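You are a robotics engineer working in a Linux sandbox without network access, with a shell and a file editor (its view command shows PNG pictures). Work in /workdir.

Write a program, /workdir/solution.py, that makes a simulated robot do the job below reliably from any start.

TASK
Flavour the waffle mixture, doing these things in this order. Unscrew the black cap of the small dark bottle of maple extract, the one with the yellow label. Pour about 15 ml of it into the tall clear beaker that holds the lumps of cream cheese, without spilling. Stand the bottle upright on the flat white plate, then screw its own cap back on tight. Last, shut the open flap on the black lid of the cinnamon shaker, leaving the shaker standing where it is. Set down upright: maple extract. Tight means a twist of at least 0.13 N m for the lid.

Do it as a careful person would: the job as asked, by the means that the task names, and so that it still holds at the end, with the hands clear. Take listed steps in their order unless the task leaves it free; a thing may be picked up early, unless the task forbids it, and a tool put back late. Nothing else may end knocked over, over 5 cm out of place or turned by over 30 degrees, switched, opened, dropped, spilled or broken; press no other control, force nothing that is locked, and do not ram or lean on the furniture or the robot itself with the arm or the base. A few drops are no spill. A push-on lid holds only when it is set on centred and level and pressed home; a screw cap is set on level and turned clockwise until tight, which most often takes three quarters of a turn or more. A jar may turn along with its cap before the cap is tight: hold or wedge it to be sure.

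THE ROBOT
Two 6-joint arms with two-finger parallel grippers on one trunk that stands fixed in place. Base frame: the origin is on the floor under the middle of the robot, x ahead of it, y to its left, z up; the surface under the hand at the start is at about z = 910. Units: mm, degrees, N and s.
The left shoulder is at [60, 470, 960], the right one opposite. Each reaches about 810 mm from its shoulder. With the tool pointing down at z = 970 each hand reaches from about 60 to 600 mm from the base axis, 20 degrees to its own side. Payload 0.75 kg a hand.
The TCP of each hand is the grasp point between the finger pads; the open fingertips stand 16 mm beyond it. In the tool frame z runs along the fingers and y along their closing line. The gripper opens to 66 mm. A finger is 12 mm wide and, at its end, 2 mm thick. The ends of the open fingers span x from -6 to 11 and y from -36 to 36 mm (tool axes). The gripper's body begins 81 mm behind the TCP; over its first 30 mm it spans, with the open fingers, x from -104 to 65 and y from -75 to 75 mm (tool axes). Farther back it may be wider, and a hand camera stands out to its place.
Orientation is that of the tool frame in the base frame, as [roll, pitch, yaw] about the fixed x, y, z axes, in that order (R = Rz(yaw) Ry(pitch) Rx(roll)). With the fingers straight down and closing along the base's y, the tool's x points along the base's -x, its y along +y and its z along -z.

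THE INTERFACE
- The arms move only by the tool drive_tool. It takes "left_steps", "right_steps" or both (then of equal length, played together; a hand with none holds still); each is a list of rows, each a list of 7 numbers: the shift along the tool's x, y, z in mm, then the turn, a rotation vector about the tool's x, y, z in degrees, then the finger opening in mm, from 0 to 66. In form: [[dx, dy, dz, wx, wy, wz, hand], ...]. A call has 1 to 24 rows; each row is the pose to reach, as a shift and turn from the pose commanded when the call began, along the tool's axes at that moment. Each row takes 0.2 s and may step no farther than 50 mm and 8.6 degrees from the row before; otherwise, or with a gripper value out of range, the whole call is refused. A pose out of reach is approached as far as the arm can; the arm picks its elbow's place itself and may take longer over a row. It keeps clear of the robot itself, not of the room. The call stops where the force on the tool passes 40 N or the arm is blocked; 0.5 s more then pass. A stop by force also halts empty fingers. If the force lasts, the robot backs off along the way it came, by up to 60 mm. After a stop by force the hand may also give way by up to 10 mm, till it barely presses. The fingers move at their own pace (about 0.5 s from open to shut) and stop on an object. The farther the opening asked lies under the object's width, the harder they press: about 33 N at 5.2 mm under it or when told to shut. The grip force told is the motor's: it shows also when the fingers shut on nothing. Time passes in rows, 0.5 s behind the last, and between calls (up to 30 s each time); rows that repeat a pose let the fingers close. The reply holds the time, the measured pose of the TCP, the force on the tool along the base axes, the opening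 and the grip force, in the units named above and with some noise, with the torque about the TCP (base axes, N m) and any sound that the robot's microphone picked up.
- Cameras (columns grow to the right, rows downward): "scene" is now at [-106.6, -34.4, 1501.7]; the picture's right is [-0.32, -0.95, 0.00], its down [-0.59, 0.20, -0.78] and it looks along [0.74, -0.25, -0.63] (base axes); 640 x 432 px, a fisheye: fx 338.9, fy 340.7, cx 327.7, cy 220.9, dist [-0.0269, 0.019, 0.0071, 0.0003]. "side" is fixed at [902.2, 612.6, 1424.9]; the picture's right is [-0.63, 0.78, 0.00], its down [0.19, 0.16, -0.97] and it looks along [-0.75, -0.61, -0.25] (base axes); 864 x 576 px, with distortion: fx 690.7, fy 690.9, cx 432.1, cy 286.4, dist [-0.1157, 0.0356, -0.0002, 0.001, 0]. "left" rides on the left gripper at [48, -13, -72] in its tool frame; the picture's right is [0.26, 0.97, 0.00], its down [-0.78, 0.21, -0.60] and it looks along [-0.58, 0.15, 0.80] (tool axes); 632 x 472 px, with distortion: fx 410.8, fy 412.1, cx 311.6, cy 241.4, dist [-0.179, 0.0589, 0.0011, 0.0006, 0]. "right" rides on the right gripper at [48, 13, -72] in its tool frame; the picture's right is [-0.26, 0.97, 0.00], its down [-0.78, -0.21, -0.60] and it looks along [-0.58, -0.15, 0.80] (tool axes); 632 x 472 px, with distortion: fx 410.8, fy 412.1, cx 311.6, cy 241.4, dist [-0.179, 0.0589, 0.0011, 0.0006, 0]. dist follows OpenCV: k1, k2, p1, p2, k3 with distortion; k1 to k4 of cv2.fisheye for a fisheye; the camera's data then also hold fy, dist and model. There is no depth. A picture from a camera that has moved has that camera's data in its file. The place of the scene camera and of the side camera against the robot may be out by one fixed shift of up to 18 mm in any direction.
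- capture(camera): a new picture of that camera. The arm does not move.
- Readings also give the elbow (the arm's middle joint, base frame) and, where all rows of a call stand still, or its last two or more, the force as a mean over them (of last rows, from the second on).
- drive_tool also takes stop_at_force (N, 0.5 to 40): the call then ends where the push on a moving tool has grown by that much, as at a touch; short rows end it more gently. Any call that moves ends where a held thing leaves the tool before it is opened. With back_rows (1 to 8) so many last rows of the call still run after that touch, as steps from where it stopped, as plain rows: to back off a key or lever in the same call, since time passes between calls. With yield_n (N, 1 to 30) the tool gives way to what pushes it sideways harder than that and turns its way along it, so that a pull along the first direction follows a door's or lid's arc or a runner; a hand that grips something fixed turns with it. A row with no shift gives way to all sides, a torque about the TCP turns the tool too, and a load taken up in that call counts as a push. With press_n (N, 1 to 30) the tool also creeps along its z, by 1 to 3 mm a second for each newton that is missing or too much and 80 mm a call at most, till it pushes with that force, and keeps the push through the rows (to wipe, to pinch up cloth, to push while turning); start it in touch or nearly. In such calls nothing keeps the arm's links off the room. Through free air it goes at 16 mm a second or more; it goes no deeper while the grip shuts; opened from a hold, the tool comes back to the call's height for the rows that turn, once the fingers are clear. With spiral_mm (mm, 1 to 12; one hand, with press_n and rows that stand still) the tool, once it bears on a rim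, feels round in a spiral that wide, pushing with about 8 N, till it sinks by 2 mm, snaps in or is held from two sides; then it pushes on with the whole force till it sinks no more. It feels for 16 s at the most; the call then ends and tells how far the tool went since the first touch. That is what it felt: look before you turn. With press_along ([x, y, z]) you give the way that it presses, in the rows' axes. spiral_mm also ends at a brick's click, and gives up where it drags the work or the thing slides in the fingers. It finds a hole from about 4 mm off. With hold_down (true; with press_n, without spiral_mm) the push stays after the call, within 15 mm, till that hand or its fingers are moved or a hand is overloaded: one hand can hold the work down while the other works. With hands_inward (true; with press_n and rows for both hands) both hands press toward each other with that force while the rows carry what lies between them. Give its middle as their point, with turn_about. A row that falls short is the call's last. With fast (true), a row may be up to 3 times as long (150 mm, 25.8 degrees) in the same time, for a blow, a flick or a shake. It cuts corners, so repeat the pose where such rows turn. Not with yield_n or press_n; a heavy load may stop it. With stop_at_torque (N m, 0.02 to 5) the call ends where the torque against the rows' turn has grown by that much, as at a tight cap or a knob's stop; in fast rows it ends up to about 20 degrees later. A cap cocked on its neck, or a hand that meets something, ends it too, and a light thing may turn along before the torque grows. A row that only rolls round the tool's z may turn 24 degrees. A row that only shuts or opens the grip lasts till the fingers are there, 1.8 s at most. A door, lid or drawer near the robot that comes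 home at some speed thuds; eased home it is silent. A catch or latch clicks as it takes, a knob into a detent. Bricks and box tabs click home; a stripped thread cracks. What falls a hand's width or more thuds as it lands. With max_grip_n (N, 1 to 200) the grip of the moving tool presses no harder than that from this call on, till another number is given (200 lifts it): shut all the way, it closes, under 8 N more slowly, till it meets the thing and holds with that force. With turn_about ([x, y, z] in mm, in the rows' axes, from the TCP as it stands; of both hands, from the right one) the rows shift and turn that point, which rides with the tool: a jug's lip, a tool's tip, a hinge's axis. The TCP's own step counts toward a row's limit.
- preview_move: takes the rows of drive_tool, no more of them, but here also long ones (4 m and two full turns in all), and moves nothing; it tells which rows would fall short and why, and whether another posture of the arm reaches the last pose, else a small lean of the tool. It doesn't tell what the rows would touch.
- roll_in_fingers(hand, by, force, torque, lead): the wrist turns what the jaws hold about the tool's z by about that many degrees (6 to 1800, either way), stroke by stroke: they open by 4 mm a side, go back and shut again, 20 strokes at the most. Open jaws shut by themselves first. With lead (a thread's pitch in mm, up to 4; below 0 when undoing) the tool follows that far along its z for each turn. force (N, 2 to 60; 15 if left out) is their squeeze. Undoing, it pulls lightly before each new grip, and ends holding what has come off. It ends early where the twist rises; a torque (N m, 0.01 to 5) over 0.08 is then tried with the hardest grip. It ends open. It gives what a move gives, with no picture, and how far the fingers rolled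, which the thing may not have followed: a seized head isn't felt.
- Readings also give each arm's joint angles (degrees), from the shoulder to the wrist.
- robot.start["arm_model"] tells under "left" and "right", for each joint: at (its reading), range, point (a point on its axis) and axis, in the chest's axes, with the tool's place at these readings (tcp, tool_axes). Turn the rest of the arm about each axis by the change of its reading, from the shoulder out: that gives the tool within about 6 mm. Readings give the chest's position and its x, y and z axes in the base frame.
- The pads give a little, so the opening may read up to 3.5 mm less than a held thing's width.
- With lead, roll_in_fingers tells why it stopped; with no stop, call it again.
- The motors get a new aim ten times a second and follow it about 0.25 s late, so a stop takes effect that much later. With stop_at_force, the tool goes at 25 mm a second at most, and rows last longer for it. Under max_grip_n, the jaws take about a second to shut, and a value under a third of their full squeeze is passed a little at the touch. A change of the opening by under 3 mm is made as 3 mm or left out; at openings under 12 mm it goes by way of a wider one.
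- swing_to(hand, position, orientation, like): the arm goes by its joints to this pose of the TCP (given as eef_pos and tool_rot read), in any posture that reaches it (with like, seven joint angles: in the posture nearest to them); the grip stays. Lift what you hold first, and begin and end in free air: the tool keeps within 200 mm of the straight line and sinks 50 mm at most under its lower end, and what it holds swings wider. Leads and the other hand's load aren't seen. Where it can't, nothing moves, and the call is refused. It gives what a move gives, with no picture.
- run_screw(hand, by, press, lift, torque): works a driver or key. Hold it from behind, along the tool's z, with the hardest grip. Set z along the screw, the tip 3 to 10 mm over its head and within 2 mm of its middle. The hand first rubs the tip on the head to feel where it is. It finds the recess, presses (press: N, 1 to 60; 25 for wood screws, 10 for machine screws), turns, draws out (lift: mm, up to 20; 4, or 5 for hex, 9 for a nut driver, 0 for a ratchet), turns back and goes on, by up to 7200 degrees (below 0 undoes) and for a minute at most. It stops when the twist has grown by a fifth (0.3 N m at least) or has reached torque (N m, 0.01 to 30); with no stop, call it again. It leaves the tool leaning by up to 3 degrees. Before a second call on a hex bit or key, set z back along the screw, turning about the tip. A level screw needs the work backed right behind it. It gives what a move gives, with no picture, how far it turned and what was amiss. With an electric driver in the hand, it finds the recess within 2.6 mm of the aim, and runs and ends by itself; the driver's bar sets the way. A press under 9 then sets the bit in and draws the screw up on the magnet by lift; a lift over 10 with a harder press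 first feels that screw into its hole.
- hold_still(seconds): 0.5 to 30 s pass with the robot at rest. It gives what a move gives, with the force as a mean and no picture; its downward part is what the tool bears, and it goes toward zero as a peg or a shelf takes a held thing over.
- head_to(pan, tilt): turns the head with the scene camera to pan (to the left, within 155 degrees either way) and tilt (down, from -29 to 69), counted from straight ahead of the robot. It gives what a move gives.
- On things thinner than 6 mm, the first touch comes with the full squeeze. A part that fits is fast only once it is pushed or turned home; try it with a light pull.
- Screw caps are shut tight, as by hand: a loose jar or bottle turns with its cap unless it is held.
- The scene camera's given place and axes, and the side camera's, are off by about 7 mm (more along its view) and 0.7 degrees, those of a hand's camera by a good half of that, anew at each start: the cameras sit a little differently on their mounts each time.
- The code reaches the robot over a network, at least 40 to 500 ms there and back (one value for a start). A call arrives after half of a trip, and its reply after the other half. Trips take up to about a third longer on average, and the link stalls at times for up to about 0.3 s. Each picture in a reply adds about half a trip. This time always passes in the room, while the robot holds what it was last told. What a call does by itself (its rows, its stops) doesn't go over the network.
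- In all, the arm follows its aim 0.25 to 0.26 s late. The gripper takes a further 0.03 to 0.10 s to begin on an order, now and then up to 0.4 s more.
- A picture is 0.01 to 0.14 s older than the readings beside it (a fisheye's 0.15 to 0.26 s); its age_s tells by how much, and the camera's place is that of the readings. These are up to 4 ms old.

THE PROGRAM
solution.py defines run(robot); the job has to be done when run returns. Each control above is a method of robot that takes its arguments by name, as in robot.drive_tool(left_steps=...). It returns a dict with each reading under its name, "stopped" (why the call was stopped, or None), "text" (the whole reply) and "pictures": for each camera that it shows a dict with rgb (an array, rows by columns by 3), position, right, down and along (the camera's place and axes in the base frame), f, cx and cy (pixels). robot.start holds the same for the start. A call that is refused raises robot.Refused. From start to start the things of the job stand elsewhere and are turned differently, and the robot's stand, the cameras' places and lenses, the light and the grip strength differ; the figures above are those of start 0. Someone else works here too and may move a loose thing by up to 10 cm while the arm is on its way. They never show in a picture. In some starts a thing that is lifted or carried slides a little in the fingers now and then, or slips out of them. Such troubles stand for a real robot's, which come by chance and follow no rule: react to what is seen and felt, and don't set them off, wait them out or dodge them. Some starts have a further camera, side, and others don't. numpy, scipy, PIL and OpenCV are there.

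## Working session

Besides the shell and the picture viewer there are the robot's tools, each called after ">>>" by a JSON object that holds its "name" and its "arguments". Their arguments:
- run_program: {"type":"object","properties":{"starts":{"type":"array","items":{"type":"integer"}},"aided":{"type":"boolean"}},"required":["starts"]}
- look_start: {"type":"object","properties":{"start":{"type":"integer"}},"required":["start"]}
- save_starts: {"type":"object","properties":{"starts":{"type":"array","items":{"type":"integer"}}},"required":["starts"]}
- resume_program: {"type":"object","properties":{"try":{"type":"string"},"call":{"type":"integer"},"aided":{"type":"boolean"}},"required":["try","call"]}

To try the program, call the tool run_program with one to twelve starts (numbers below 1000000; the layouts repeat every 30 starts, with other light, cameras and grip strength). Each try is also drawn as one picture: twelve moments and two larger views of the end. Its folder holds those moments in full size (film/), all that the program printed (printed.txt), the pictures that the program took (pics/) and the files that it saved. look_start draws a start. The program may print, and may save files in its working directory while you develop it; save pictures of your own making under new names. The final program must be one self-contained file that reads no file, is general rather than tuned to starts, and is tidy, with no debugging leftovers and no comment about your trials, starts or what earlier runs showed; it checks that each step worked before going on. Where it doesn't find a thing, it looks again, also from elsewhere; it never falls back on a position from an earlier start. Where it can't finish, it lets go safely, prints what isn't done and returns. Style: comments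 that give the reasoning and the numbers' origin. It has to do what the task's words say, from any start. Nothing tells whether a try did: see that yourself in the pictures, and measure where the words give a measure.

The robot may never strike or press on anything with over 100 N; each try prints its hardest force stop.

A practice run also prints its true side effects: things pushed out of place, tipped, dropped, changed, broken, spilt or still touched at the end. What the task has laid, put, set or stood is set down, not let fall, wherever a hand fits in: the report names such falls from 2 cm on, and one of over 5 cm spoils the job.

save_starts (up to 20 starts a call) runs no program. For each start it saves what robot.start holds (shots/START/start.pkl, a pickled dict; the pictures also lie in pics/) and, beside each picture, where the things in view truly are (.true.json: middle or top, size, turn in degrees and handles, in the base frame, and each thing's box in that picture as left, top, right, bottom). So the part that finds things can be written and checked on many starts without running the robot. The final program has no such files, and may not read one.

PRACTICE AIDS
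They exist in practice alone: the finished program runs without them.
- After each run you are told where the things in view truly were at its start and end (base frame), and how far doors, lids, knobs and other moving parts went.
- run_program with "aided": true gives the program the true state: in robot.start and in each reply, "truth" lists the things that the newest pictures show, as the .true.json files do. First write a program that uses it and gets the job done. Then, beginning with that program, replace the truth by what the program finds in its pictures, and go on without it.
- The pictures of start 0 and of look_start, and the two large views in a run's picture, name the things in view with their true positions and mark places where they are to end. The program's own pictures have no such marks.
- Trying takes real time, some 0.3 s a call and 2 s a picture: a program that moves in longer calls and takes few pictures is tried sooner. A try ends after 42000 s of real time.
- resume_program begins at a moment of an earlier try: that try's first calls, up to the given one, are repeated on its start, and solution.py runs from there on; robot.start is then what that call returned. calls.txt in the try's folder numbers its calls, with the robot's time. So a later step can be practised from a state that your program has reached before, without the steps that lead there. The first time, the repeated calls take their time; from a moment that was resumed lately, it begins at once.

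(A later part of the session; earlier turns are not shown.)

```bash
cd /workdir; ls; ls src dev runs; cat src/a_head.py; cat src/c_arm.py; cat src/link0.py
```

```text
dev
m1.png
m2.png
pics
runs
shots
solution.py
src
start0
tab.py
dev:
common.py
e1.py
e10.py
e11.py
e12.py
e13.py
e2.py
e3.py
e4.py
e5.py
e6.py
e7.py
e8.py
e9.py
fit0.py
kin0.py
lib0.py
mont.py
t1.py
t2.py
t3.py
t4.py
t5.py
t6.py
t7.py
t8.py
tools.py

runs:
002_start5
003_start5
004_start5
005_start5
006_start5
007_start5
008_start5
009_start5
010_start5
011_start5
012_start5
013_start5
014_start5
015_start5
016_start5
017_start5
018_start5
019_start5
020_start11
020_start5

src:
a_head.py
b_vision.py
c_arm.py
link0.py
"""Flavour the waffle mixture with maple extract.

The right hand lifts the bottle by its cap, the left hand holds its body while the cap is
unscrewed and then pours, watched by the right hand's camera. The right hand takes the open
bottle back by its neck, stands it on the plate and screws the cap on. The left hand shuts the
shaker's flap.

Units are mm, degrees and newtons; places are in the robot's base frame.
"""
import itertools
import math

import cv2
import numpy as np
from scipy.spatial.transform import Rotation

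UP = np.array([0.0, 0.0, 1.0])
COUNTER = 910.0  # height of the work top, as given


class Trouble(Exception):
    """A step has failed in a way that trying again has not mended."""


# ---------------------------------------------------------------------------------- geometry

def norm(v):
    return float(np.linalg.norm(v))


def unit(v):
    v = np.asarray(v, float)
    return v / (np.linalg.norm(v, axis=-1, keepdims=True) + 1e-12)


def flat(v):
    return np.array([v[0], v[1], 0.0])


def at_height(p, z):
    return np.array([p[0], p[1], z], float)


def heading(azimuth):
    return np.array([math.cos(math.radians(azimuth)), math.sin(math.radians(azimuth)), 0.0])


def bearing(v):
    return math.degrees(math.atan2(v[1], v[0]))


def matrix(rotation_vector):
    return Rotation.from_rotvec(rotation_vector, degrees=True).as_matrix()


def vector(rotation_matrix):
    return Rotation.from_matrix(rotation_matrix).as_rotvec(degrees=True)


def between(a, b):
    """The shortest rotation that takes direction a to direction b."""
    return Rotation.align_vectors([b], [a])[0].as_matrix()


def aim(azimuth, pitch, roll=0.0):
    """Tool axes with the fingers toward azimuth, pitch under the horizon; at roll 0 they close
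    level and the camera is underneath."""
    z = heading(azimuth) * math.cos(math.radians(pitch)) - UP * math.sin(math.radians(pitch))
    y = heading(azimuth + 90)
    return np.column_stack([np.cross(y, z), y, z]) @ matrix(UP * roll)


# -------------------------------------------------------------------------------------- arms

JOINTS = [0, 1, 3, 4, 5, 6]  # of the seven readings, the third is a joint that these arms lack
OPEN = 66.0


class Arm:
    """One arm. It is commanded in its joints, through rows that follow the joints' path, so that
    the wrist's roll and the elbow never take a surprising way round."""

    def __init__(self, link, side):
        self.link, self.side = link, side
        model = link.robot.start["arm_model"][side]
        chest = np.array(link.last["chest position"], float)
        chest_axes = np.array(link.last["chest axes"], float)
        self.zero = np.array(model["at"], float)[JOINTS]
        self.limits = np.array(model["range"], float)[JOINTS]
        self.pivots = chest + np.array(model["point"], float)[JOINTS] @ chest_axes
        self.hinges = unit(np.array(model["axis"], float)[JOINTS] @ chest_axes)
        self.tool = (chest + np.array(model["tcp"], float) @ chest_axes,
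                     Rotation.from_matrix((np.array(model["tool_axes"], float) @ chest_axes).T).as_matrix())
        self.shoulder = self.pivots[1]
        self.order = self.joints  # the joint angles last commanded
        self.gap = OPEN
        self.load = []  # spheres (x, y, z, radius), in tool axes, round what the fingers hold

    def read(self, name):
        return self.link.last[f"{self.side}_{name}"]

    @property
    def tcp(self):
        return np.array(self.read("eef_pos"), float)

    @property
    def axes(self):
        return Rotation.from_euler("xyz", self.read("tool_rot"), degrees=True).as_matrix()

    @property
    def joints(self):
        """The joint readings, sharpened by the tool's reading, which is the steadier."""
        return self.solve(self.tcp, self.axes, np.array(self.read("joint angles"))[JOINTS], 2, 40)[0]

    def azimuth(self, point):
        return bearing(point - self.shoulder)

    def forward(self, joints):
        """The tool's place and axes, and each joint's pivot and hinge."""
        turn, shift, pivots, hinges = np.eye(3), np.zeros(3), [], []
        steps = matrix(self.hinges * (joints - self.zero)[:, None])
        for pivot, hinge, step in zip(self.pivots, self.hinges, steps):
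            pivots.append(turn @ pivot + shift)
            hinges.append(turn @ hinge)
            shift = shift + turn @ (pivot - step @ pivot)
            turn = turn @ step
        return turn @ self.tool[0] + shift, turn @ self.tool[1], np.array(pivots), np.array(hinges)

    def solve(self, tcp, axes, joints, rounds=40, damping=4):
        """Damped least squares from the given joints; a radian counts as 200 mm, the hand's length."""
        for _ in range(rounds):
            place, turn, pivots, hinges = self.forward(joints)
            error = np.r_[tcp - place, 200 * np.radians(vector(axes @ turn.T))]
            if norm(error) < 0.02:
                break
            slopes = np.vstack([np.cross(hinges, place - pivots).T, 200 * hinges.T])
            step = np.degrees(slopes.T @ np.linalg.solve(slopes @ slopes.T + damping ** 2 * np.eye(6), error))
            joints = joints + step / max(1, np.abs(step).max() / 20)
        return joints, norm(error)

    def posture(self, tcp, axes, near=None):
        """Elbow-up joint angles for a pose, with the roll nearest to near's; None if out of reach."""
        near = self.order if near is None else near
        wrist = tcp - 200 * axes[:, 2]
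        turn = self.zero[0] + self.hinges[0, 2] * self.azimuth(wrist)
        joints, error = self.solve(tcp, axes, np.array([turn, 0, 95, 0, near[4], near[5]]))
        if abs(joints[5]) > 174:
            joints[5] -= math.copysign(360, joints[5])
        # The elbow is straight at 11 degrees; near that the arm cannot correct its sag.
        usable = (np.all((joints > self.limits[:, 0] + 1) & (joints < self.limits[:, 1] - 1))
                  and joints[2] > 28 and abs(joints[3]) < 80)
        return joints if error < 0.5 and usable else None

    def needed(self, tcp, axes, near=None):
        joints = self.posture(tcp, axes, near)
        if joints is None:
            raise Trouble(f"the {self.side} hand cannot reach {np.round(tcp).tolist()}")
        return joints

    def drive(self, *waypoints, speed=150.0, turn=40.0, rest=0, **options):
        """Command a path through joint waypoints; speed in mm/s, turn in degrees/s."""
        path = [self.order]
        for goal in waypoints:
            start = path[-1]
            (p0, r0), (p1, r1) = self.forward(start)[:2], self.forward(goal)[:2]
            swept = norm(vector(r0.T @ r1)) if abs(goal[5] - start[5]) < 90 else np.abs(goal - start).sum()
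            count = max(1, math.ceil(max(norm(p1 - p0) / speed, swept / turn) / 0.2))
            path += list(np.linspace(start, goal, count + 1)[1:])
        path = path[1:] + [path[-1]] * rest
        for first in range(0, len(path), 24):
            tcp, axes = self.forward(self.order)[:2]
            rows = []
            for joints in path[first:first + 24]:
                p, r = self.forward(joints)[:2]
                rows.append([*((p - tcp) @ axes).tolist(), *vector(axes.T @ r).tolist(), self.gap])
            reply = self.link.call("drive_tool", **{f"{self.side}_steps": rows}, **options)
            self.order = path[first:first + 24][-1]
            if reply["stopped"] or "out of reach" in reply["text"]:
                self.order = self.joints
                return False
        return True

    def swing(self, joints):
        """For moves that straighten the wrist on the way, where rows would stall."""
        tcp, axes = self.forward(joints)[:2]
        self.link.call("swing_to", hand=self.side, position=tcp.tolist(),
                       orientation=Rotation.from_matrix(axes).as_euler("xyz", degrees=True).tolist(),
                       like=np.insert(joints, 2, 0).tolist())
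        self.order = np.array(joints)

class Link:
    def __init__(self,robot): self.robot=robot; self.last=robot.start; self.truth={}
    def call(self,name,**kw):
        r=getattr(self.robot,name)(**kw)
        if 'clock' in r: self.last=r
        for t in r.get('truth',[]) or []: self.truth[t['name']]=t
        return r
```

```bash
cd /workdir; cat src/b_vision.py; cat dev/tools.py; cat dev/mont.py
```

```text
# ------------------------------------------------------------------------------------ vision
# Every thing of the job is a body of revolution. It is found by laying its outline over the
# picture and asking each piece of the outline for the kind of edge that belongs there.

DARK, YELLOW, TAN, GREY, GLASSY, WHITE = range(6)  # what lies on the inner side of an edge


class Shape:
    """profile: (radius, height, edge kind of the stretch that begins there), from the foot up.
    rings: (radius, height, kind, side, arc), level circles whose inner side is above (-1), below
    (1) or toward the axis (0), seen within arc degrees of their nearest point.
    filling: rates what lies inside the outline, from 0 to 1."""

    def __init__(self, profile, rings=(), step=2.5, filling=None):
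        self.profile = np.array([p[:2] for p in profile], float).reshape(-1, 2)
        self.kinds = [p[2] for p in profile]
        self.rings, self.step, self.filling = rings, step, filling
        self.middle = max([p[1] for p in list(profile) + list(rings)]) / 2
        self.known = {}

    def outline(self, out, up):
        """Points, outward directions and kinds of the edges seen from (out, 0, up)."""
        key = (round(math.degrees(math.atan2(up - self.middle, out))),
               round(20 * math.log(math.hypot(out, up - self.middle))))
            self.known[key] = self.trace(np.array([max(out, 1.0), 0.0, up]))

    def trace(self, eye):
        parts = []

        def add(radius, height, angle, tangent, outward, kind):
            """tangent and outward are given as (radial, around, up)."""
            radius, height, angle = np.broadcast_arrays(radius, height, angle)
            c, s = np.cos(angle), np.sin(angle)
            turned = [np.column_stack([v[0] * c - v[1] * s, v[0] * s + v[1] * c, v[2] + 0 * c])
                      for v in (tangent, outward)]
            parts.append((np.column_stack([radius * c, radius * s, height]), *turned,
                          np.full(len(c), kind)))

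        def around(radius):
            return np.linspace(-np.pi, np.pi, 2 * int(np.pi * radius / self.step), endpoint=False)

        runs = np.diff(self.profile, axis=0)
        normals = unit(runs[:, ::-1] * [1, -1])
        for i, (run, normal) in enumerate(zip(runs, normals)):
            radius, height = self.profile[i]
            if self.kinds[i] is None:
                continue
            # A cone's limb lies where its normal is square to the line of sight.
            grazing = normal[0] * radius + normal[1] * (height - eye[2])
            if abs(grazing) < abs(normal[0] * eye[0]):
                count = max(1, int(norm(run) / self.step))
                along = (np.arange(count) + 0.5) / count
                for side in (-1, 1):
                    add(radius + along * run[0], height + along * run[1],
                        side * math.acos(grazing / (normal[0] * eye[0])),
                        (run[0], 0, run[1]), (normal[0], 0, normal[1]), self.kinds[i])
            # A convex corner shows where only one of its two faces looks at the eye.
            if i and runs[i - 1, 0] * run[1] > runs[i - 1, 1] * run[0]:
                angle = around(radius)
                before, after = (n[0] * (eye[0] * np.cos(angle) - radius) + n[1] * (eye[2] - height)
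                                 for n in (normals[i - 1], normal))
                mean = normals[i - 1] + normal
                add(radius, height, angle[before * after < 0], (0, 1, 0), (mean[0], 0, mean[1]),
                    self.kinds[i])
        limbs = sum(len(part[0]) for part in parts)
        for radius, height, kind, side, arc in self.rings:
            angle = around(radius)
            add(radius, height, angle[np.abs(angle) <= math.radians(arc)], (0, 1, 0),
                (1 - abs(side), 0, side), kind)

        points, tangents, outward, kinds = map(np.concatenate, zip(*parts))
        sight = unit(eye - points)
        across = unit(np.cross(tangents, sight))
        across *= np.sign((across * outward).sum(1))[:, None]
        painted = np.arange(len(points)) >= limbs
        seen = np.ones(len(points), bool)
        if len(self.profile):  # drop edges that have the body itself before or behind them
            ray = points[:, None] + sight[:, None] * np.arange(-90, 90, 1.5)[:, None]
            heights = self.profile[:, 1] + 1e-6 * np.arange(len(self.profile))
            wall = np.interp(ray[..., 2], heights, self.profile[:, 0], left=0, right=0)
            inside = np.hypot(ray[..., 0], ray[..., 1]) < wall - 0.4
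            seen = ~inside[:, 61:].any(1) & (painted | ~inside.any(1))
        return points[seen], across[seen], kinds[seen]


def ring(radius, height, angles):
    return np.array([heading(a) * radius + UP * height for a in angles])


def middle_of(values):
    """The median along the last axis, with unseen values counted as low."""
    return np.median(np.nan_to_num(values, nan=-9), -1)


def ramp(value, bad, good):
    return np.clip((value - bad) / (good - bad), 0.1, 1)


def holds_cheese(view, place):
    """Pale, slightly warm lumps fill the lowest 40 mm of the beaker, over its cold grey foot.
    The wooden board is far warmer than either."""
    lumps = place(np.vstack([ring(12, 28, range(0, 360, 60)), ring(18, 22, (-50, 0, 50))]))
    foot = place(ring(41, 4, range(-60, 61, 20)))
    warmth = np.nan_to_num(view.at(view.warmth, lumps))
    warmer = middle_of(warmth) + middle_of(-view.at(view.warmth, foot))
    beside = np.nan_to_num(view.at(view.warmth, place(ring(60, 0, range(-105, 106, 15)))))
    return (ramp(warmer, 0, 0.04) * ramp(np.sort(warmth)[..., -3], 0.2, 0.14)
            * ramp((beside < 0.08).mean(-1), 0.4, 0.9)
            * ramp(middle_of(view.at(view.light, lumps)), 0.25, 0.45))


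def is_plate(view, place):
    """The plate is pale all over, and its near rim casts a shadow, which a paper does not."""
    face = place(np.vstack([ring(35, 8, range(0, 360, 45)), ring(70, 15, range(0, 360, 20))]))
    pale = (view.at(view.light, face) > 0.7) & (view.at(view.warmth, face) < 0.08)
    rim, under = (view.at(view.light, place(ring(radius, 19, range(-50, 51, 10)))) for radius in (76, 91))
    return ramp(pale.mean(-1), 0, 0.7) * ramp(middle_of(1 - under / (rim + 0.01)), 0, 0.12)


# Sizes are measured from pictures of the things themselves.
BOTTLE_RADIUS, BOTTLE_HEIGHT, CAPPED_HEIGHT, CAP_HEIGHT = 20.0, 91.0, 94.0, 18.0
GLASS = [(0, 0, DARK), (17.6, 0, DARK), (20.1, 2.5, DARK), (20.1, 6.3, YELLOW), (20.1, 55.2, DARK),
         (18.7, 61.6, DARK), (15.1, 65.6, DARK), (11.9, 69.5, DARK), (8.5, 74, DARK)]
LABEL = [(20.1, 6.3, YELLOW, -1, 65), (20.1, 55.2, YELLOW, 1, 65)]
CAPPED = Shape(GLASS + [(8.5, 76.3, DARK), (11.3, 76.3, DARK), (11.3, 93, DARK), (10.3, 94, DARK),
                        (0, 94, None)], LABEL)
UNCAPPED = Shape(GLASS + [(8.5, 91, DARK), (0, 91, None)], LABEL)
CAP = Shape([(0, 0, DARK), (11.3, 0, DARK), (11.3, 16.8, DARK), (10.3, 17.8, DARK), (0, 17.8, None)],
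            step=1.5)
BEAKER_RADIUS, BEAKER_HEIGHT = 58.0, 190.0  # with the spout
BEAKER = Shape([(35.5, 25, GLASSY), (43, 115, None)], [(50, 1, GREY, 0, 110)], 4, holds_cheese)
PLATE_RADIUS, PLATE_HEIGHT, PLATE_FLOOR = 85.0, 20.0, 7.0
PLATE = Shape([], [(83.5, 19, WHITE, 0, 180)], 6, is_plate)
SHAKER_RADIUS, SHAKER_HEIGHT, FLAP_LENGTH = 31.0, 131.0, 33.0
SHAKER = Shape([(0, 0, TAN), (30.5, 2, TAN), (30.5, 98, None), (31, 106, DARK), (31, 130, DARK),
                (0, 130, None)], [(31, 106, DARK, -1, 65)], step=4)


class Found:
    def __init__(self, foot, axis, score):
        self.foot, self.axis, self.score = foot, axis, score

    def point(self, height):
        return self.foot + self.axis * height


class View:
    """One picture with its camera, and a map for each kind of edge."""

    def __init__(self, picture):
        self.camera = picture
        self.eye = np.array(picture["position"], float)
        self.axes = np.array([picture[k] for k in ("right", "down", "along")], float)
        self.focal = float(picture["f"])
        # Colours count relative to the brightest third of the picture, which is the pale
        # counter or wall: that takes out the exposure and the colour cast.
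        rgb = cv2.GaussianBlur(np.asarray(picture["rgb"], np.float32), (0, 0), 0.7)
        sparse = rgb[::4, ::4].reshape(-1, 3)
        pale = sparse[sparse.min(1) >= np.percentile(sparse.min(1), 70)]
        self.rgb = rgb / np.maximum(np.median(pale, axis=0), 20)
        r, g, b = cv2.split(self.rgb)
        self.light, self.warmth = self.rgb.mean(2), (r - b) / (r + b + 0.3)
        # Faint edges are sought among pale things alone, or any cord would outshine them.
        faint = np.where(self.light > 0.3, np.log(self.light + 0.05), np.nan).astype(np.float32)
        # Each map is scaled so that a plain edge of its kind is a step of about 1.
        self.maps = {DARK: -2.5 * np.sqrt(np.minimum(self.rgb.max(2), 1) + 0.03),
                     YELLOW: 12 * np.maximum((g - b) / (g + b + 0.15)
                                             - 1.2 * np.maximum(r - g, 0) / (r + g + 0.15), 0),
                     TAN: 7 * self.warmth, GREY: -8 * faint, GLASSY: -12 * faint, WHITE: 10 * faint}

    def project(self, points):
        x, y, z = np.moveaxis((points - self.eye) @ self.axes.T, -1, 0)
        k = self.camera["dist"]
        if self.camera["model"] == "fisheye":
            radius = np.hypot(x, y) + 1e-9
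            angle = np.arctan2(radius, z)
            s = angle * angle
            scale = angle * (1 + s * (k[0] + s * (k[1] + s * (k[2] + s * k[3])))) / radius
            u, v = x * scale, y * scale
        else:
            x, y = x / np.maximum(z, 1e-3), y / np.maximum(z, 1e-3)
            s = np.minimum(x * x + y * y, 2.5)
            scale = 1 + s * (k[0] + s * (k[1] + s * k[4]))
            u = x * scale + 2 * k[2] * x * y + k[3] * (s + 2 * x * x)
            v = y * scale + k[2] * (s + 2 * y * y) + 2 * k[3] * x * y
        return np.stack([self.focal * u + self.camera["cx"],
                         self.camera["fy"] * v + self.camera["cy"]], -1)

    def hide_fingers(self, tcp, axes, gap):
        """Blank the hand's own fingers: two wedges that widen from the tips backward."""
        height, width = self.rgb.shape[:2]
        c = self.camera
        pixels = np.stack(np.meshgrid(np.arange(1.5, width, 4), np.arange(1.5, height, 4)), -1)
        lens = np.array([[c["f"], 0, c["cx"]], [0, c["fy"], c["cy"]], [0, 0, 1]], float)
        plane = cv2.undistortPoints(pixels.reshape(-1, 1, 2), lens, np.array(c["dist"], float))[:, 0]
        rays = unit(np.column_stack([plane, np.ones(len(plane))])) @ self.axes @ axes
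        x, y, z = ((self.eye - tcp) @ axes + rays[:, None] * np.arange(20, 125, 2)[:, None]).T
        back, out = 17 - z, np.abs(y) - gap / 2
        hit = ((back > 0) & (out > 0.5) & (out < 4 + 0.40 * back)
               & (x > -7 - 0.05 * back) & (x < 7 + 0.22 * back)).any(0)
        hit = cv2.dilate(hit.reshape(pixels.shape[:2]).astype(np.uint8), np.ones((3, 3)))
        hidden = cv2.resize(hit, (width, height), interpolation=cv2.INTER_NEAREST) > 0
        for image in (self.light, self.warmth, self.maps[DARK]):
            image[hidden] = np.nan

    @staticmethod
    def sample(image, pixels):
        """Values at an array of pixel places; NaN where nothing is seen."""
        places = np.clip(pixels, -9, 9999).astype(np.float32).reshape(-1, pixels.shape[-2], 2)
        values = cv2.remap(image, places, None, cv2.INTER_LINEAR, borderValue=(math.nan,) * 4)
        return values.reshape(pixels.shape[:-1] + image.shape[2:])

    def at(self, image, points):
        return self.sample(image, self.project(points))

    def edges(self, pixels, across, kinds, width):
        """How well an edge of each point's kind lies at pixels[..., point, :]."""
        strength = np.zeros(pixels.shape[:-1], np.float32)
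        for kind in np.unique(kinds):
            here = pixels[..., kinds == kind, :]
            step = across[..., kinds == kind, :] * width
            strength[..., kinds == kind] = (self.sample(self.maps[kind], here - step)
                                            - self.sample(self.maps[kind], here + step))
        return strength

    def lay(self, points, outward):
        pixels = self.project(points)
        return pixels, unit(self.project(points + 0.1 * outward) - pixels)

    def rate(self, shape, place, strength, kinds):
        """One score in 0..1: every kind of edge has to be there, and enough of it in sight."""
        score = 1.0
        for kind in np.unique(kinds):
            part = np.clip(strength[..., kinds == kind], -0.5, 1)
            seen = np.maximum(np.isfinite(part).sum(-1), 0.5 * part.shape[-1])
            score = score * np.maximum(np.nansum(part, -1) / seen, 0.01)
        return score ** (1 / len(np.unique(kinds))) * (shape.filling(self, place) if shape.filling else 1)

    def frame(self, foot, axis):
        """Axes at a thing's foot: toward the eye, sideways, along its axis."""
        toward = unit(self.eye - foot - ((self.eye - foot) @ axis) * axis)
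        return np.array([toward, np.cross(axis, toward), axis])

    def search(self, shape, centre, axis, reach, rise, allowed, count):
        """The best few places within reach of centre across the axis, and rise along it."""
        frame = self.frame(centre, axis)
        out, _, up = frame @ (self.eye - centre)
        pixel = math.hypot(out, up - shape.middle) / self.focal  # mm that one pixel spans
        step = max(2 * pixel, reach / 70, 1.5)
        feet, scores = [], []
        for distance in np.arange(max(out - reach, step), out + reach, step):
            angle = np.arange(-np.pi, np.pi, step / distance)
            toward = np.outer(np.cos(angle), frame[0]) + np.outer(np.sin(angle), frame[1])
            level = self.eye - up * axis - distance * toward
            keep = (np.linalg.norm(level - centre, axis=1) <= reach) & allowed(level)
            if not keep.any():
                continue
            toward, level = toward[keep], level[keep]
            frames = np.stack([toward, np.cross(axis, toward), axis + 0 * toward], 1)
            for lift in np.linspace(-rise, rise, 2 * int(rise / max(step, 4)) + 1) if rise > step else [0]:
                points, outward, kinds = shape.outline(distance, up - lift)
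                feet.append(level + lift * axis)

                def place(local):
                    return local @ frames + feet[-1][:, None]

                pixels, across = self.lay(place(points[::2]), outward[::2] @ frames)
                strength = self.edges(pixels, across, kinds[::2], max(1.6, 0.8 * step / pixel))
                scores.append(self.rate(shape, place, strength, kinds[::2]))
        if not feet:
            return []
        feet, scores, best = np.concatenate(feet), np.concatenate(scores), []
        for _ in range(count):
            best.append(feet[np.argmax(scores)])
            scores[np.linalg.norm(feet - best[-1], axis=1) < 3 * step + 2] = 0
        return best

    def fit(self, shape, foot, axis, lean, rise):
        """Move the outline onto the nearest edges. lean (degrees) and rise (mm) tell how far the
        axis and the height may plausibly be off."""
        foot0, axis0 = foot, axis
        pixel = norm(self.eye - foot - axis * shape.middle) / self.focal
        widest, width = min(10.0, 2 + 3 / pixel), 1.4 + 0.3 / pixel
        for span in (*np.geomspace(widest, 2.5, 5), 2.5, 0):
            frame = self.frame(foot, axis)
            local, outward, kinds = shape.outline(*(frame @ (self.eye - foot))[::2])
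            points = foot + local @ frame
            pixels, across = self.lay(points, outward @ frame)
            if not span:
                strength = self.edges(pixels, across, kinds, width)
                return Found(foot, axis, float(self.rate(shape, lambda p: foot + p @ frame, strength, kinds)))
            offsets = np.arange(-span, span + 0.01, 0.25)
            strength = np.nan_to_num(self.edges(pixels + offsets[:, None, None] * across, across[None],
                                                kinds, 0.8 * width))
            peak = np.argmax(strength * np.exp(-0.5 * (offsets[:, None] / span) ** 2), 0)
            weight = np.clip(strength[peak, np.arange(len(peak))], 0, 1)
            # Five small motions: three shifts and two leans about the middle.
            arm = local - [0, 0, shape.middle]
            motions = [*frame, *(np.outer(arm[:, 2], frame[i]) - np.outer(arm[:, i], axis) for i in (0, 1))]
            slopes = np.array([((self.project(points + 0.001 * m) - pixels) * across).sum(1) / 0.001
                               for m in motions]).T
            stiffness = (2 / np.array([40, 40, rise, math.radians(lean), math.radians(lean)])) ** 2
            home = np.r_[frame @ (foot0 - foot), frame[:2] @ (axis0 - axis)]
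            change = np.zeros(5)
            for scale in np.geomspace(span, 0.7, 6):
                w = weight / (1 + ((offsets[peak] - slopes @ change) / scale) ** 2)
                change = np.linalg.solve(slopes.T @ (slopes * w[:, None]) + np.diag(stiffness),
                                         slopes.T @ (w * offsets[peak]) + stiffness * home)
            middle = foot + axis * shape.middle + change[:3] @ frame
            axis = unit(axis + change[3:] @ frame[:2])
            foot = middle - axis * shape.middle

    def find(self, shape, centre, reach, axis=UP, lean=3.0, rise=12.0, allowed=lambda feet: True):
        starts = self.search(shape, np.asarray(centre, float), axis, reach, rise, allowed, 4)
        fits = [self.fit(shape, foot, axis, lean, max(rise, 1.0)) for foot in starts]
        return max(fits, key=lambda f: f.score, default=Found(centre, axis, 0.0))

import json,glob,os,cv2,numpy as np,pickle
def load(f):
    f=f[:-4] if f.endswith('.png') else f
    c=json.load(open(f+'.json'))
    for k in ('position','right','down','along','dist'): c[k]=np.array(c[k],float)
    c['rgb']=cv2.imread(f+'.png')[:,:,::-1].copy()
    return c
def proj(c,P):
    P=np.atleast_2d(P)-c['position']; x,y,z=P@c['right'],P@c['down'],P@c['along']
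    k=c['dist']
    if c['model']=='fisheye':
        r=np.hypot(x,y); t=np.arctan2(r,z); d=t*(1+k[0]*t**2+k[1]*t**4+k[2]*t**6+k[3]*t**8)/np.maximum(r,1e-9); a,b=x*d,y*d
    else:
        x,y=x/z,y/z; r=x*x+y*y; g=1+k[0]*r+k[1]*r*r+k[4]*r**3
        a=x*g+2*k[2]*x*y+k[3]*(r+2*x*x); b=y*g+k[2]*(r+2*y*y)+2*k[3]*x*y
    return np.stack([c['f']*a+c['cx'],c['fy']*b+c['cy']],-1)
def circle(c,r,n=48):
    t=np.linspace(0,2*np.pi,n); return np.array(c)+r*np.stack([np.cos(t),np.sin(t),0*t],1)
def draw(im,uv,col=(0,255,0),s=1):
    for p in uv:
        if np.all(np.abs(p)<5000): cv2.circle(im,(int(round((p[0]+.5)*s-.5)),int(round((p[1]+.5)*s-.5))),1 if s>1 else 0,col,-1)
def montage(ims,cols,out='m1.png',scale=1):
    ims=[cv2.resize(i,None,fx=scale,fy=scale,interpolation=cv2.INTER_AREA if scale<1 else cv2.INTER_CUBIC) if scale!=1 else i for i in ims]
    H=max(i.shape[0] for i in ims); W=max(i.shape[1] for i in ims)
    rows=(len(ims)+cols-1)//cols; M=np.zeros((rows*H,cols*W,3),np.uint8)
    for k,i in enumerate(ims): M[k//cols*H:k//cols*H+i.shape[0],k%cols*W:k%cols*W+i.shape[1]]=i
    cv2.imwrite(out,M[:,:,::-1])
def lastrun(k=-1): return sorted(glob.glob('/workdir/runs/*'),key=lambda p:int(os.path.basename(p).split('_')[0]))[k]
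def pics(run,cam='*'): return [f for f in sorted(glob.glob(f'{run}/pics/*_{cam}.png'),key=lambda p:int(os.path.basename(p).split('_')[0])) if not os.path.basename(f).startswith('000')]
def label(im,t):
    im=im.copy(); cv2.putText(im,str(t),(4,16),0,.55,(0,0,0),3); cv2.putText(im,str(t),(4,16),0,.55,(255,255,0),1); return im
def truths(s):
    T={}
    for f in glob.glob(f'/workdir/shots/{s}/pics/*.true.json'):
        for t in json.load(open(f))['things']: T[t['name']]=t
    return T
def crop(im,m,hw,size,hh=None):
    hh=hh or hw; s=size/2/hw; o=np.array(m)-[hw,hh]
    return cv2.warpAffine(im,np.array([[s,0,(.5-o[0])*s-.5],[0,s,(.5-o[1])*s-.5]]),(size,int(size*hh/hw)),flags=cv2.INTER_CUBIC),o,s
def overlay(v,shape,f,size=500,gamma=1,dots=True,pad=10):
    fr=v.frame(f.foot,f.axis); X,N,K=shape.outline(*(fr@(v.eye-f.foot))[::2]); uv,n=v.lay(f.foot+X@fr,N@fr)
    st=v.edges(uv,n,K,1.6); u=np.clip(uv,[-50,-50],[700,520])
    m=(u.max(0)+u.min(0))/2; hw=np.ptp(u,axis=0).max()/2+pad
    im,o,s=crop(((np.asarray(v.camera['rgb'])/255.)**gamma*255).astype(np.uint8),m,hw,size)
    if dots:
        draw(im,(uv-o)[st>.4],(0,255,0),max(s,1.01)); draw(im,(uv-o)[st<=.4],(255,0,0),max(s,1.01)); draw(im,(uv-o)[np.isnan(st)],(0,100,255),max(s,1.01))
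    return label(im,'%.2f'%f.score)
def handpose(c,side):
    # tool pose from the camera's nominal mounting
    s=1 if side=='right' else -1
    A=np.array([[-.26*s,.966,0],[-.776,-.208*s,-.596],[-.576,-.154*s,.803]]); U,_,V=np.linalg.svd(A); A=U@V
    R=np.array([c['right'],c['down'],c['along']]).T@A
    return c['position']-R@np.array([48,13*s,-72.]),R
import sys; sys.path.insert(0,'/workdir/dev')
from tools import *
run=sys.argv[1]
run=lastrun(int(run)) if run.startswith('-') else glob.glob(f'/workdir/runs/{int(run):03d}_*')[0]
cam=sys.argv[2] if len(sys.argv)>2 else '*'
cols=int(sys.argv[3]) if len(sys.argv)>3 else 3
sc=float(sys.argv[4]) if len(sys.argv)>4 else .7
fs=pics(run,cam)
if len(sys.argv)>5: fs=eval('fs['+sys.argv[5]+']') if ':' in sys.argv[5] else [f for f in fs if int(os.path.basename(f).split('_')[0]) in eval('['+sys.argv[5]+']')]
ims=[]
for f in fs:
    im=load(f)['rgb']; s=sc*632/im.shape[1]
    ims.append(label(cv2.resize(im,None,fx=s,fy=s,interpolation=cv2.INTER_AREA if s<1 else cv2.INTER_CUBIC),os.path.basename(f)[:-4]))
montage(ims,cols,'/workdir/m1.png'); print(run,len(fs))
```

```bash
cd /workdir; cat dev/lib0.py; echo ------; cat dev/common.py; echo -----; cat dev/e13.py; echo ----; cat dev/e12.py; echo; cat tab.py; python3 tab.py
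```

```text
import math, time, pickle, warnings
warnings.simplefilter('ignore')
import numpy as np, cv2
from scipy.spatial.transform import Rotation as Rot
np.set_printoptions(precision=1, suppress=True, linewidth=160)
UP=np.array([0,0,1.])
def unit(v):
    v=np.asarray(v,float); return v/np.linalg.norm(v)
def rot(axis,deg): return Rot.from_rotvec(unit(axis)*math.radians(deg)).as_matrix()
def rv(R): return np.degrees(Rot.from_matrix(R).as_rotvec())
def tool_R(az,pitch,roll=0):
    """fingers point toward azimuth az, pitch below the horizon; roll 0: camera underneath / on the robot's side"""
    a,p=math.radians(az),math.radians(pitch)
    z=np.array([math.cos(a)*math.cos(p),math.sin(a)*math.cos(p),-math.sin(p)])
    y=np.array([-math.sin(a),math.cos(a),0])
    return np.column_stack([np.cross(y,z),y,z])@rot(UP,roll)
SH={'left':np.array([60,470,960.]),'right':np.array([60,-470,960.])}
def azim(side,p): return math.degrees(math.atan2(p[1]-SH[side][1],p[0]-SH[side][0]))
LOG=[]
class Bot:
    def __init__(s,robot):
        s.r=robot; s.last=robot.start; s.truth={}; s.note(robot.start,'start')
        s.cmd={h:s.pose(h) for h in SH}
        s.gap={h:(66. if s.last[h+'_grip_force']<3 else 0.) for h in SH}
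    def note(s,r,what):
        if 'clock' in r: s.last=r
        for t in r.get('truth',[]) or []: s.truth[t['name']]=t
        LOG.append((what,{k:(v if k!='pictures' else {c:{a:b for a,b in p.items() if a!='rgb'} for c,p in v.items()}) for k,v in r.items()}))
        return r
    def call(s,name,**kw):
        return s.note(getattr(s.r,name)(**kw),name)
    def pose(s,h):
        return np.array(s.last[h+'_eef_pos'],float),Rot.from_euler('xyz',s.last[h+'_tool_rot'],degrees=True).as_matrix()
    def cmd_to(s,h,p,R=None,gap=None,v=40,w=8,tail=0,**kw):
        p0,R0=s.cmd[h]; R=R0 if R is None else R
        if gap is not None: s.gap[h]=gap
        d=np.asarray(p,float)-p0; r=rv(R0.T@R)
        n=max(1,math.ceil(np.linalg.norm(d)/v),math.ceil(np.linalg.norm(r)/w))
        ps=[(p0+d*k/n,R0@Rot.from_rotvec(np.radians(r*k/n)).as_matrix()) for k in range(1,n+1)]
        ps+=[ps[-1]]*tail
        return s.path(h,ps,**kw)
    def path(s,h,ps,**kw):
        for i in range(0,len(ps),24):
            p0,R0=s.cmd[h]
            rows=[[*map(float,R0.T@(p-p0)),*map(float,rv(R0.T@R)),float(s.gap[h])] for p,R in ps[i:i+24]]
            off=p0-s.pose(h)[0]
            r=s.call('drive_tool',**{h+'_steps':rows},**kw)
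            s.cmd[h]=ps[i:i+24][-1]
            assert 'out of reach' not in r['text'],r['text'][-500:]
            if r['stopped']:
                print('STOP',r['stopped']); s.cmd[h]=s.pose(h); break
        return r
    def go(s,h,p,R=None,gap=None,it=2,tol=1.0,**kw):
        p=np.asarray(p,float)
        pm,Rm=s.pose(h); pc,Rc=s.cmd[h]
        if R is None: R=Rm
        r=s.cmd_to(h,p+(pc-pm),(Rc@Rm.T)@R,gap,**kw)
        for _ in range(it):
            pm,Rm=s.pose(h); pc,Rc=s.cmd[h]
            if r['stopped'] or (np.linalg.norm(pm-p)<tol and np.linalg.norm(rv(R@Rm.T))<.6): break
            r=s.cmd_to(h,p+(pc-pm),R@Rm.T@Rc)
        return r
    def show(s,h,tag=''):
        r=s.last; p,R=s.pose(h); pc,Rc=s.cmd[h]
        print(tag,'t',r['clock'],h,p,'cmd-meas',pc-p,rv(Rc@R.T),'F',r[h+'_force'],'T',r[h+'_wrist_torque'],'gap',r[h+'_finger_gap'],r[h+'_grip_force'],'q',r[h+'_joint angles'])
    def tr(s,*names):
        for n in names: print('   ',s.truth.get(n))
def dump(): pickle.dump(LOG,open('log.pkl','wb'))
------
def pic(b,h): return b.call('capture',camera=h)['pictures'][h]
def tb(b,tag=''):
    print('  ',tag,[(n[:5],b.truth[n]['centre'],b.truth[n].get('yaw'),b.truth[n].get('tilt'),{k:v for k,v in b.truth[n].items() if k not in ('name','centre','yaw','tilt','size','box','foot_top_z')}) for n in ('maple extract bottle','lid') if n in b.truth])
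def hdir(az): return np.array([math.cos(math.radians(az)),math.sin(math.radians(az)),0])
def lean(a): return Rot.align_vectors([a],[UP])[0].as_matrix()
def extra(r):
    for l in r['text'].split('\n'):
        if not l.startswith(('left_','right_','clock','chest','head')): print('    >',l)
def rel(b,cam='scene'):
    b.call('capture',camera=cam); B,L=b.truth['maple extract bottle'],b.truth['lid']
    return 'rel %d bottle %s yaw %d tilt %d plate %s %d'%((L['yaw']-B['yaw']+180)%360-180,B['centre'],B['yaw'],B['tilt'],b.truth['side plate']['centre'][:2],b.truth['side plate']['yaw'])
import json
MODEL=None
def kin(b,h):
    return Kin(MODEL[h] if MODEL else b.r.start['arm_model'][h],np.array([0,0,960.]))
MODEL= {'left': {'at': [0.02, -19.23, 0.0, 90.77, 0.06, 108.89, 0.13], 'range': [[-175.0, 175.0], [-104.0, 70.0], [0.0, 0.0], [2.0, 178.0], [-175.0, 175.0], [-105.0, 126.0], [-175.0, 175.0]], 'point': [[60.0, 470.0, -48.0], [60.0, 470.0, 0.0], [60.0, 470.0, 0.0], [17.4, 470.0, 302.9], [207.1, 470.0, 366.2], [301.9, 469.9, 397.9], [301.2, 469.8, 293.2]], 'axis': [[0.0, 0.0, -1.0], [0.0003, 1.0, 0.0], [0.0, 0.0, 0.0], [0.0003, 1.0, 0.0], [-0.9485, 0.0003, -0.3168], [0.0006, 1.0, -0.0011], [0.0074, 0.0011, 1.0]], 'slides': [False, False, False, False, False, False, False], 'tcp': [300.5, 469.7, 198.2], 'tool_axes': [[-1.0, -0.0025, 0.0066], [-0.0025, 1.0, -0.001], [-0.0066, -0.001, -1.0]]}, 'right': {'at': [0.01, -19.22, 0.0, 90.72, -0.07, 108.85, -0.01], 'range': [[-175.0, 175.0], [-104.0, 70.0], [0.0, 0.0], [2.0, 178.0], [-175.0, 175.0], [-105.0, 126.0], [-175.0, 175.0]], 'point': [[60.0, -470.0, -48.1], [60.0, -470.0, 0.0], [60.0, -470.0, 0.0], [17.5, -470.0, 302.9], [207.1, -470.0, 366.3], [302.0, -470.0, 398.1], [301.3, -470.1, 293.3]], 'axis': [[0.0, 0.0, 1.0], [-0.0002,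 1.0, 0.0], [0.0, 0.0, 0.0], [-0.0002, 1.0, 0.0], [0.9483, 0.0002, 0.3172], [0.0002, 1.0, -0.0011], [-0.0063, -0.0011, -1.0]], 'slides': [False, False, False, False, False, False, False], 'tcp': [300.8, -470.2, 198.3], 'tool_axes': [[-1.0, 0.0008, 0.0055], [0.0008, 1.0, -0.0011], [-0.0055, -0.0011, -1.0]]}}
-----
np.set_printoptions(precision=2,suppress=True,linewidth=200)
def run(robot):
    L=Link(robot); a=Arm(L,'right')
    P=np.array([400,-300,1040.]); q=a.needed(P,aim(a.azimuth(P),90)); a.swing(q); print(q,a.joints-q)
    for j in (0,2,4,1):
        out=[]
        for d in [.6,.6,.15,.15,.15,.15,.15,.15,-.3,-.3,-.3,-.3,-.3,-.15,-.15,-.15,-.15]:
            o=a.order.copy(); o[j]+=d; a.drive(o); out.append((a.joints-q)[j])
        print(j,np.array(out),a.joints-q)
    beta=np.array([-1.5,-2,-2,-1.5,3,0])
    for k in range(5):
        a.drive(q+beta,q+beta,q+beta*.5,q+beta*.2,q); print(a.joints-q,a.tcp-P)
----
def fl(b,cam='scene'):
    b.call('capture',camera=cam); T=b.truth
    return 'flap %s shaker %s tilt %s yaw %s'%(T['cinnamon shaker flap']['now'],T['cinnamon shaker']['centre'],T['cinnamon shaker']['tilt'],T['cinnamon shaker']['yaw'])
def run(robot):
    b=Bot(robot); h='left'
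    b.call('head_to',pan=15,tilt=45)
    S=np.array([380,180,1041.]); az=azim(h,S); R=tool_R(0,90)
    b.go(h,S+[-40,0,150],R,it=1); pic(b,h)
    b.go(h,S+[-20,0,90],R,it=1); pic(b,h)
    b.go(h,S+[25,0,80],R,gap=0,it=1); pic(b,h)
    b.go(h,S+[25,0,42],R,it=2); b.show(h); pic(b,h)
    for k in range(10):
        r=b.cmd_to(h,b.cmd[h][0]+[-5,0,-.5],v=2); print(b.pose(h)[0]-S,r['left_force'],fl(b)); extra(r) if 'heard' in r['text'] or 'sound' in r['text'] else 0
        if k in (3,6,9): pic(b,h)
    for k in range(7):
        r=b.cmd_to(h,b.cmd[h][0]+[0,0,-5],v=2,tail=2); print(b.pose(h)[0]-S,r['left_force'],fl(b)); extra(r) if 'heard' in r['text'] or 'sound' in r['text'] else 0
    pic(b,h); extra(r)
    b.cmd_to(h,b.cmd[h][0]+UP*80,gap=66); pic(b,h); print(fl(b))
    dump()

import pickle,json,sys,glob,os
for s in sorted(int(os.path.basename(p)) for p in glob.glob('shots/*')):
    st=pickle.load(open(f'shots/{s}/start.pkl','rb'))
    T={}
    for f in glob.glob(f'shots/{s}/pics/*.true.json'):
        for t in json.load(open(f))['things']: T[t['name']]=t
    def c(n): 
        return (' '.join('%4d'%v for v in T[n]['centre'][:2])+' y%4d'%T[n].get('yaw',0)) if n in T else 'none'
    fl=T.get('cinnamon shaker flap',{})
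    print(s,'B',c('maple extract bottle'),'|K',c('mixing beaker'),'|P',c('side plate'),'|S',c('cinnamon shaker cap'),fl.get('now'),'|',len(st['pictures']),T['side plate']['foot_top_z'][0],st['pictures']['scene']['position'],[n for n in T if n not in ('maple extract bottle','mixing beaker','side plate','cinnamon shaker','cinnamon shaker cap','cinnamon shaker flap','tongs','stick blender','blender button','cereal bowl','cream cheese slice')])
0 B  473  -79 y -17 |K  375   64 y-117 |P  350 -232 y 100 |S  380  180 y -90 88.0 | 4 910.0 [-106.6  -34.4 1501.7] []
1 B  551 -137 y  64 |K  419 -100 y   9 |P  445 -391 y 161 |S none 88.0 | 4 910.0 [-103.4  -54.2 1533.8] ['cream cheese lump', 'lid']
2 B  265 -144 y -91 |K  316    0 y 110 |P  335 -310 y-104 |S  380  180 y -90 88.0 | 4 910.0 [-114.6  -18.3 1482.6] ['lid']
3 B  457    2 y  72 |K  496  120 y   5 |P  385 -221 y  52 |S  430  230 y -90 88.0 | 4 910.0 [-103.8   -3.3 1496.3] []
4 B  296 -269 y  83 |K  340  -63 y-180 |P  345 -424 y -66 |S  380  130 y -90 88.0 | 4 910.0 [ -96.2   -8.6 1512.9] ['lid', 'left gadget drawer']
5 B  349 -127 y -50 |K  424   46 y  -7 |P  327 -289 y-146 |S  380  180 y -90 88.0 | 4 910.0 [-135.9  -24.4 1463. ] ['lid']
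6 B  355 -183 y -11 |K  326   47 y-166 |P  390 -313 y  90 |S  380  180 y -90 88.0 | 4 910.0 [-123.1  -43.  1482.7] ['lid']
7 B  374 -193 y  -5 |K  416   36 y 116 |P  329 -374 y 100 |S  380  180 y -90 88.0 | 4 910.0 [-100.9  -46.9 1529. ] ['lid']
8 B  364   30 y-102 |K  450   46 y -90 |P  342 -172 y  19 |S  380  180 y -90 88.0 | 4 910.0 [ -92.8  -16.  1526.6] ['paper towel']
9 B  475 -138 y 114 |K  500   18 y 178 |P  376 -448 y  40 |S  430  130 y -90 88.0 | 4 910.0 [-105.2  -14.8 1495.6] ['lid']
10 B  368   -5 y  11 |K  474  -24 y -24 |P  414 -222 y-115 |S  430  130 y -90 88.0 | 4 910.0 [-110.3  -40.2 1498.8] []
11 B  562  -35 y  61 |K  605  125 y  98 |P  535 -244 y 134 |S  580  280 y -90 88.0 | 4 910.0 [ -92.3  -28.8 1543.4] []
12 B  498 -167 y-158 |K  479  -65 y  83 |P  410 -331 y  -4 |S  430  130 y -90 88.0 | 4 910.0 [-103.9  -55.3 1533.8] ['lid']
13 B  299 -184 y  91 |K  370  -47 y -70 |P  347 -331 y  28 |S  380  130 y -90 88.0 | 4 910.0 [-128.3  -45.3 1478.4] ['lid', 'left gadget drawer']
14 B  419 -144 y -23 |K  382   33 y-138 |P  400 -334 y -30 |S  430  180 y -90 88.0 | 4 910.0 [-117.4  -30.4 1483.1] ['lid']
15 B  540 -167 y 131 |K  403  -79 y 164 |P  460 -373 y-148 |S  480   80 y -90 88.0 | 4 910.0 [-103.6  -25.8 1502.6] ['lid']
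16 B  457  -51 y -75 |K  410  200 y 118 |P  402 -225 y  35 |S  430  330 y -90 88.0 | 4 910.0 [-120.1   19.2 1476.3] ['cream cheese lump', 'blender beater disc']
17 B  313 -133 y 116 |K  428   -2 y-163 |P  434 -389 y -98 |S  430  130 y -90 88.0 | 4 910.0 [-104.     6.1 1496. ] ['lid']
18 B  278  -71 y  92 |K  416    4 y -69 |P  379 -323 y -84 |S  380  180 y -90 88.0 | 4 910.0 [-122.5   -3.3 1471.5] ['blender beater disc', 'lid']
19 B  420   98 y -37 |K  544  172 y  51 |P  485 -251 y -15 |S  530  330 y -90 88.0 | 4 910.0 [ -93.6  -29.5 1535.1] ['lid', 'cream cheese lump']
```

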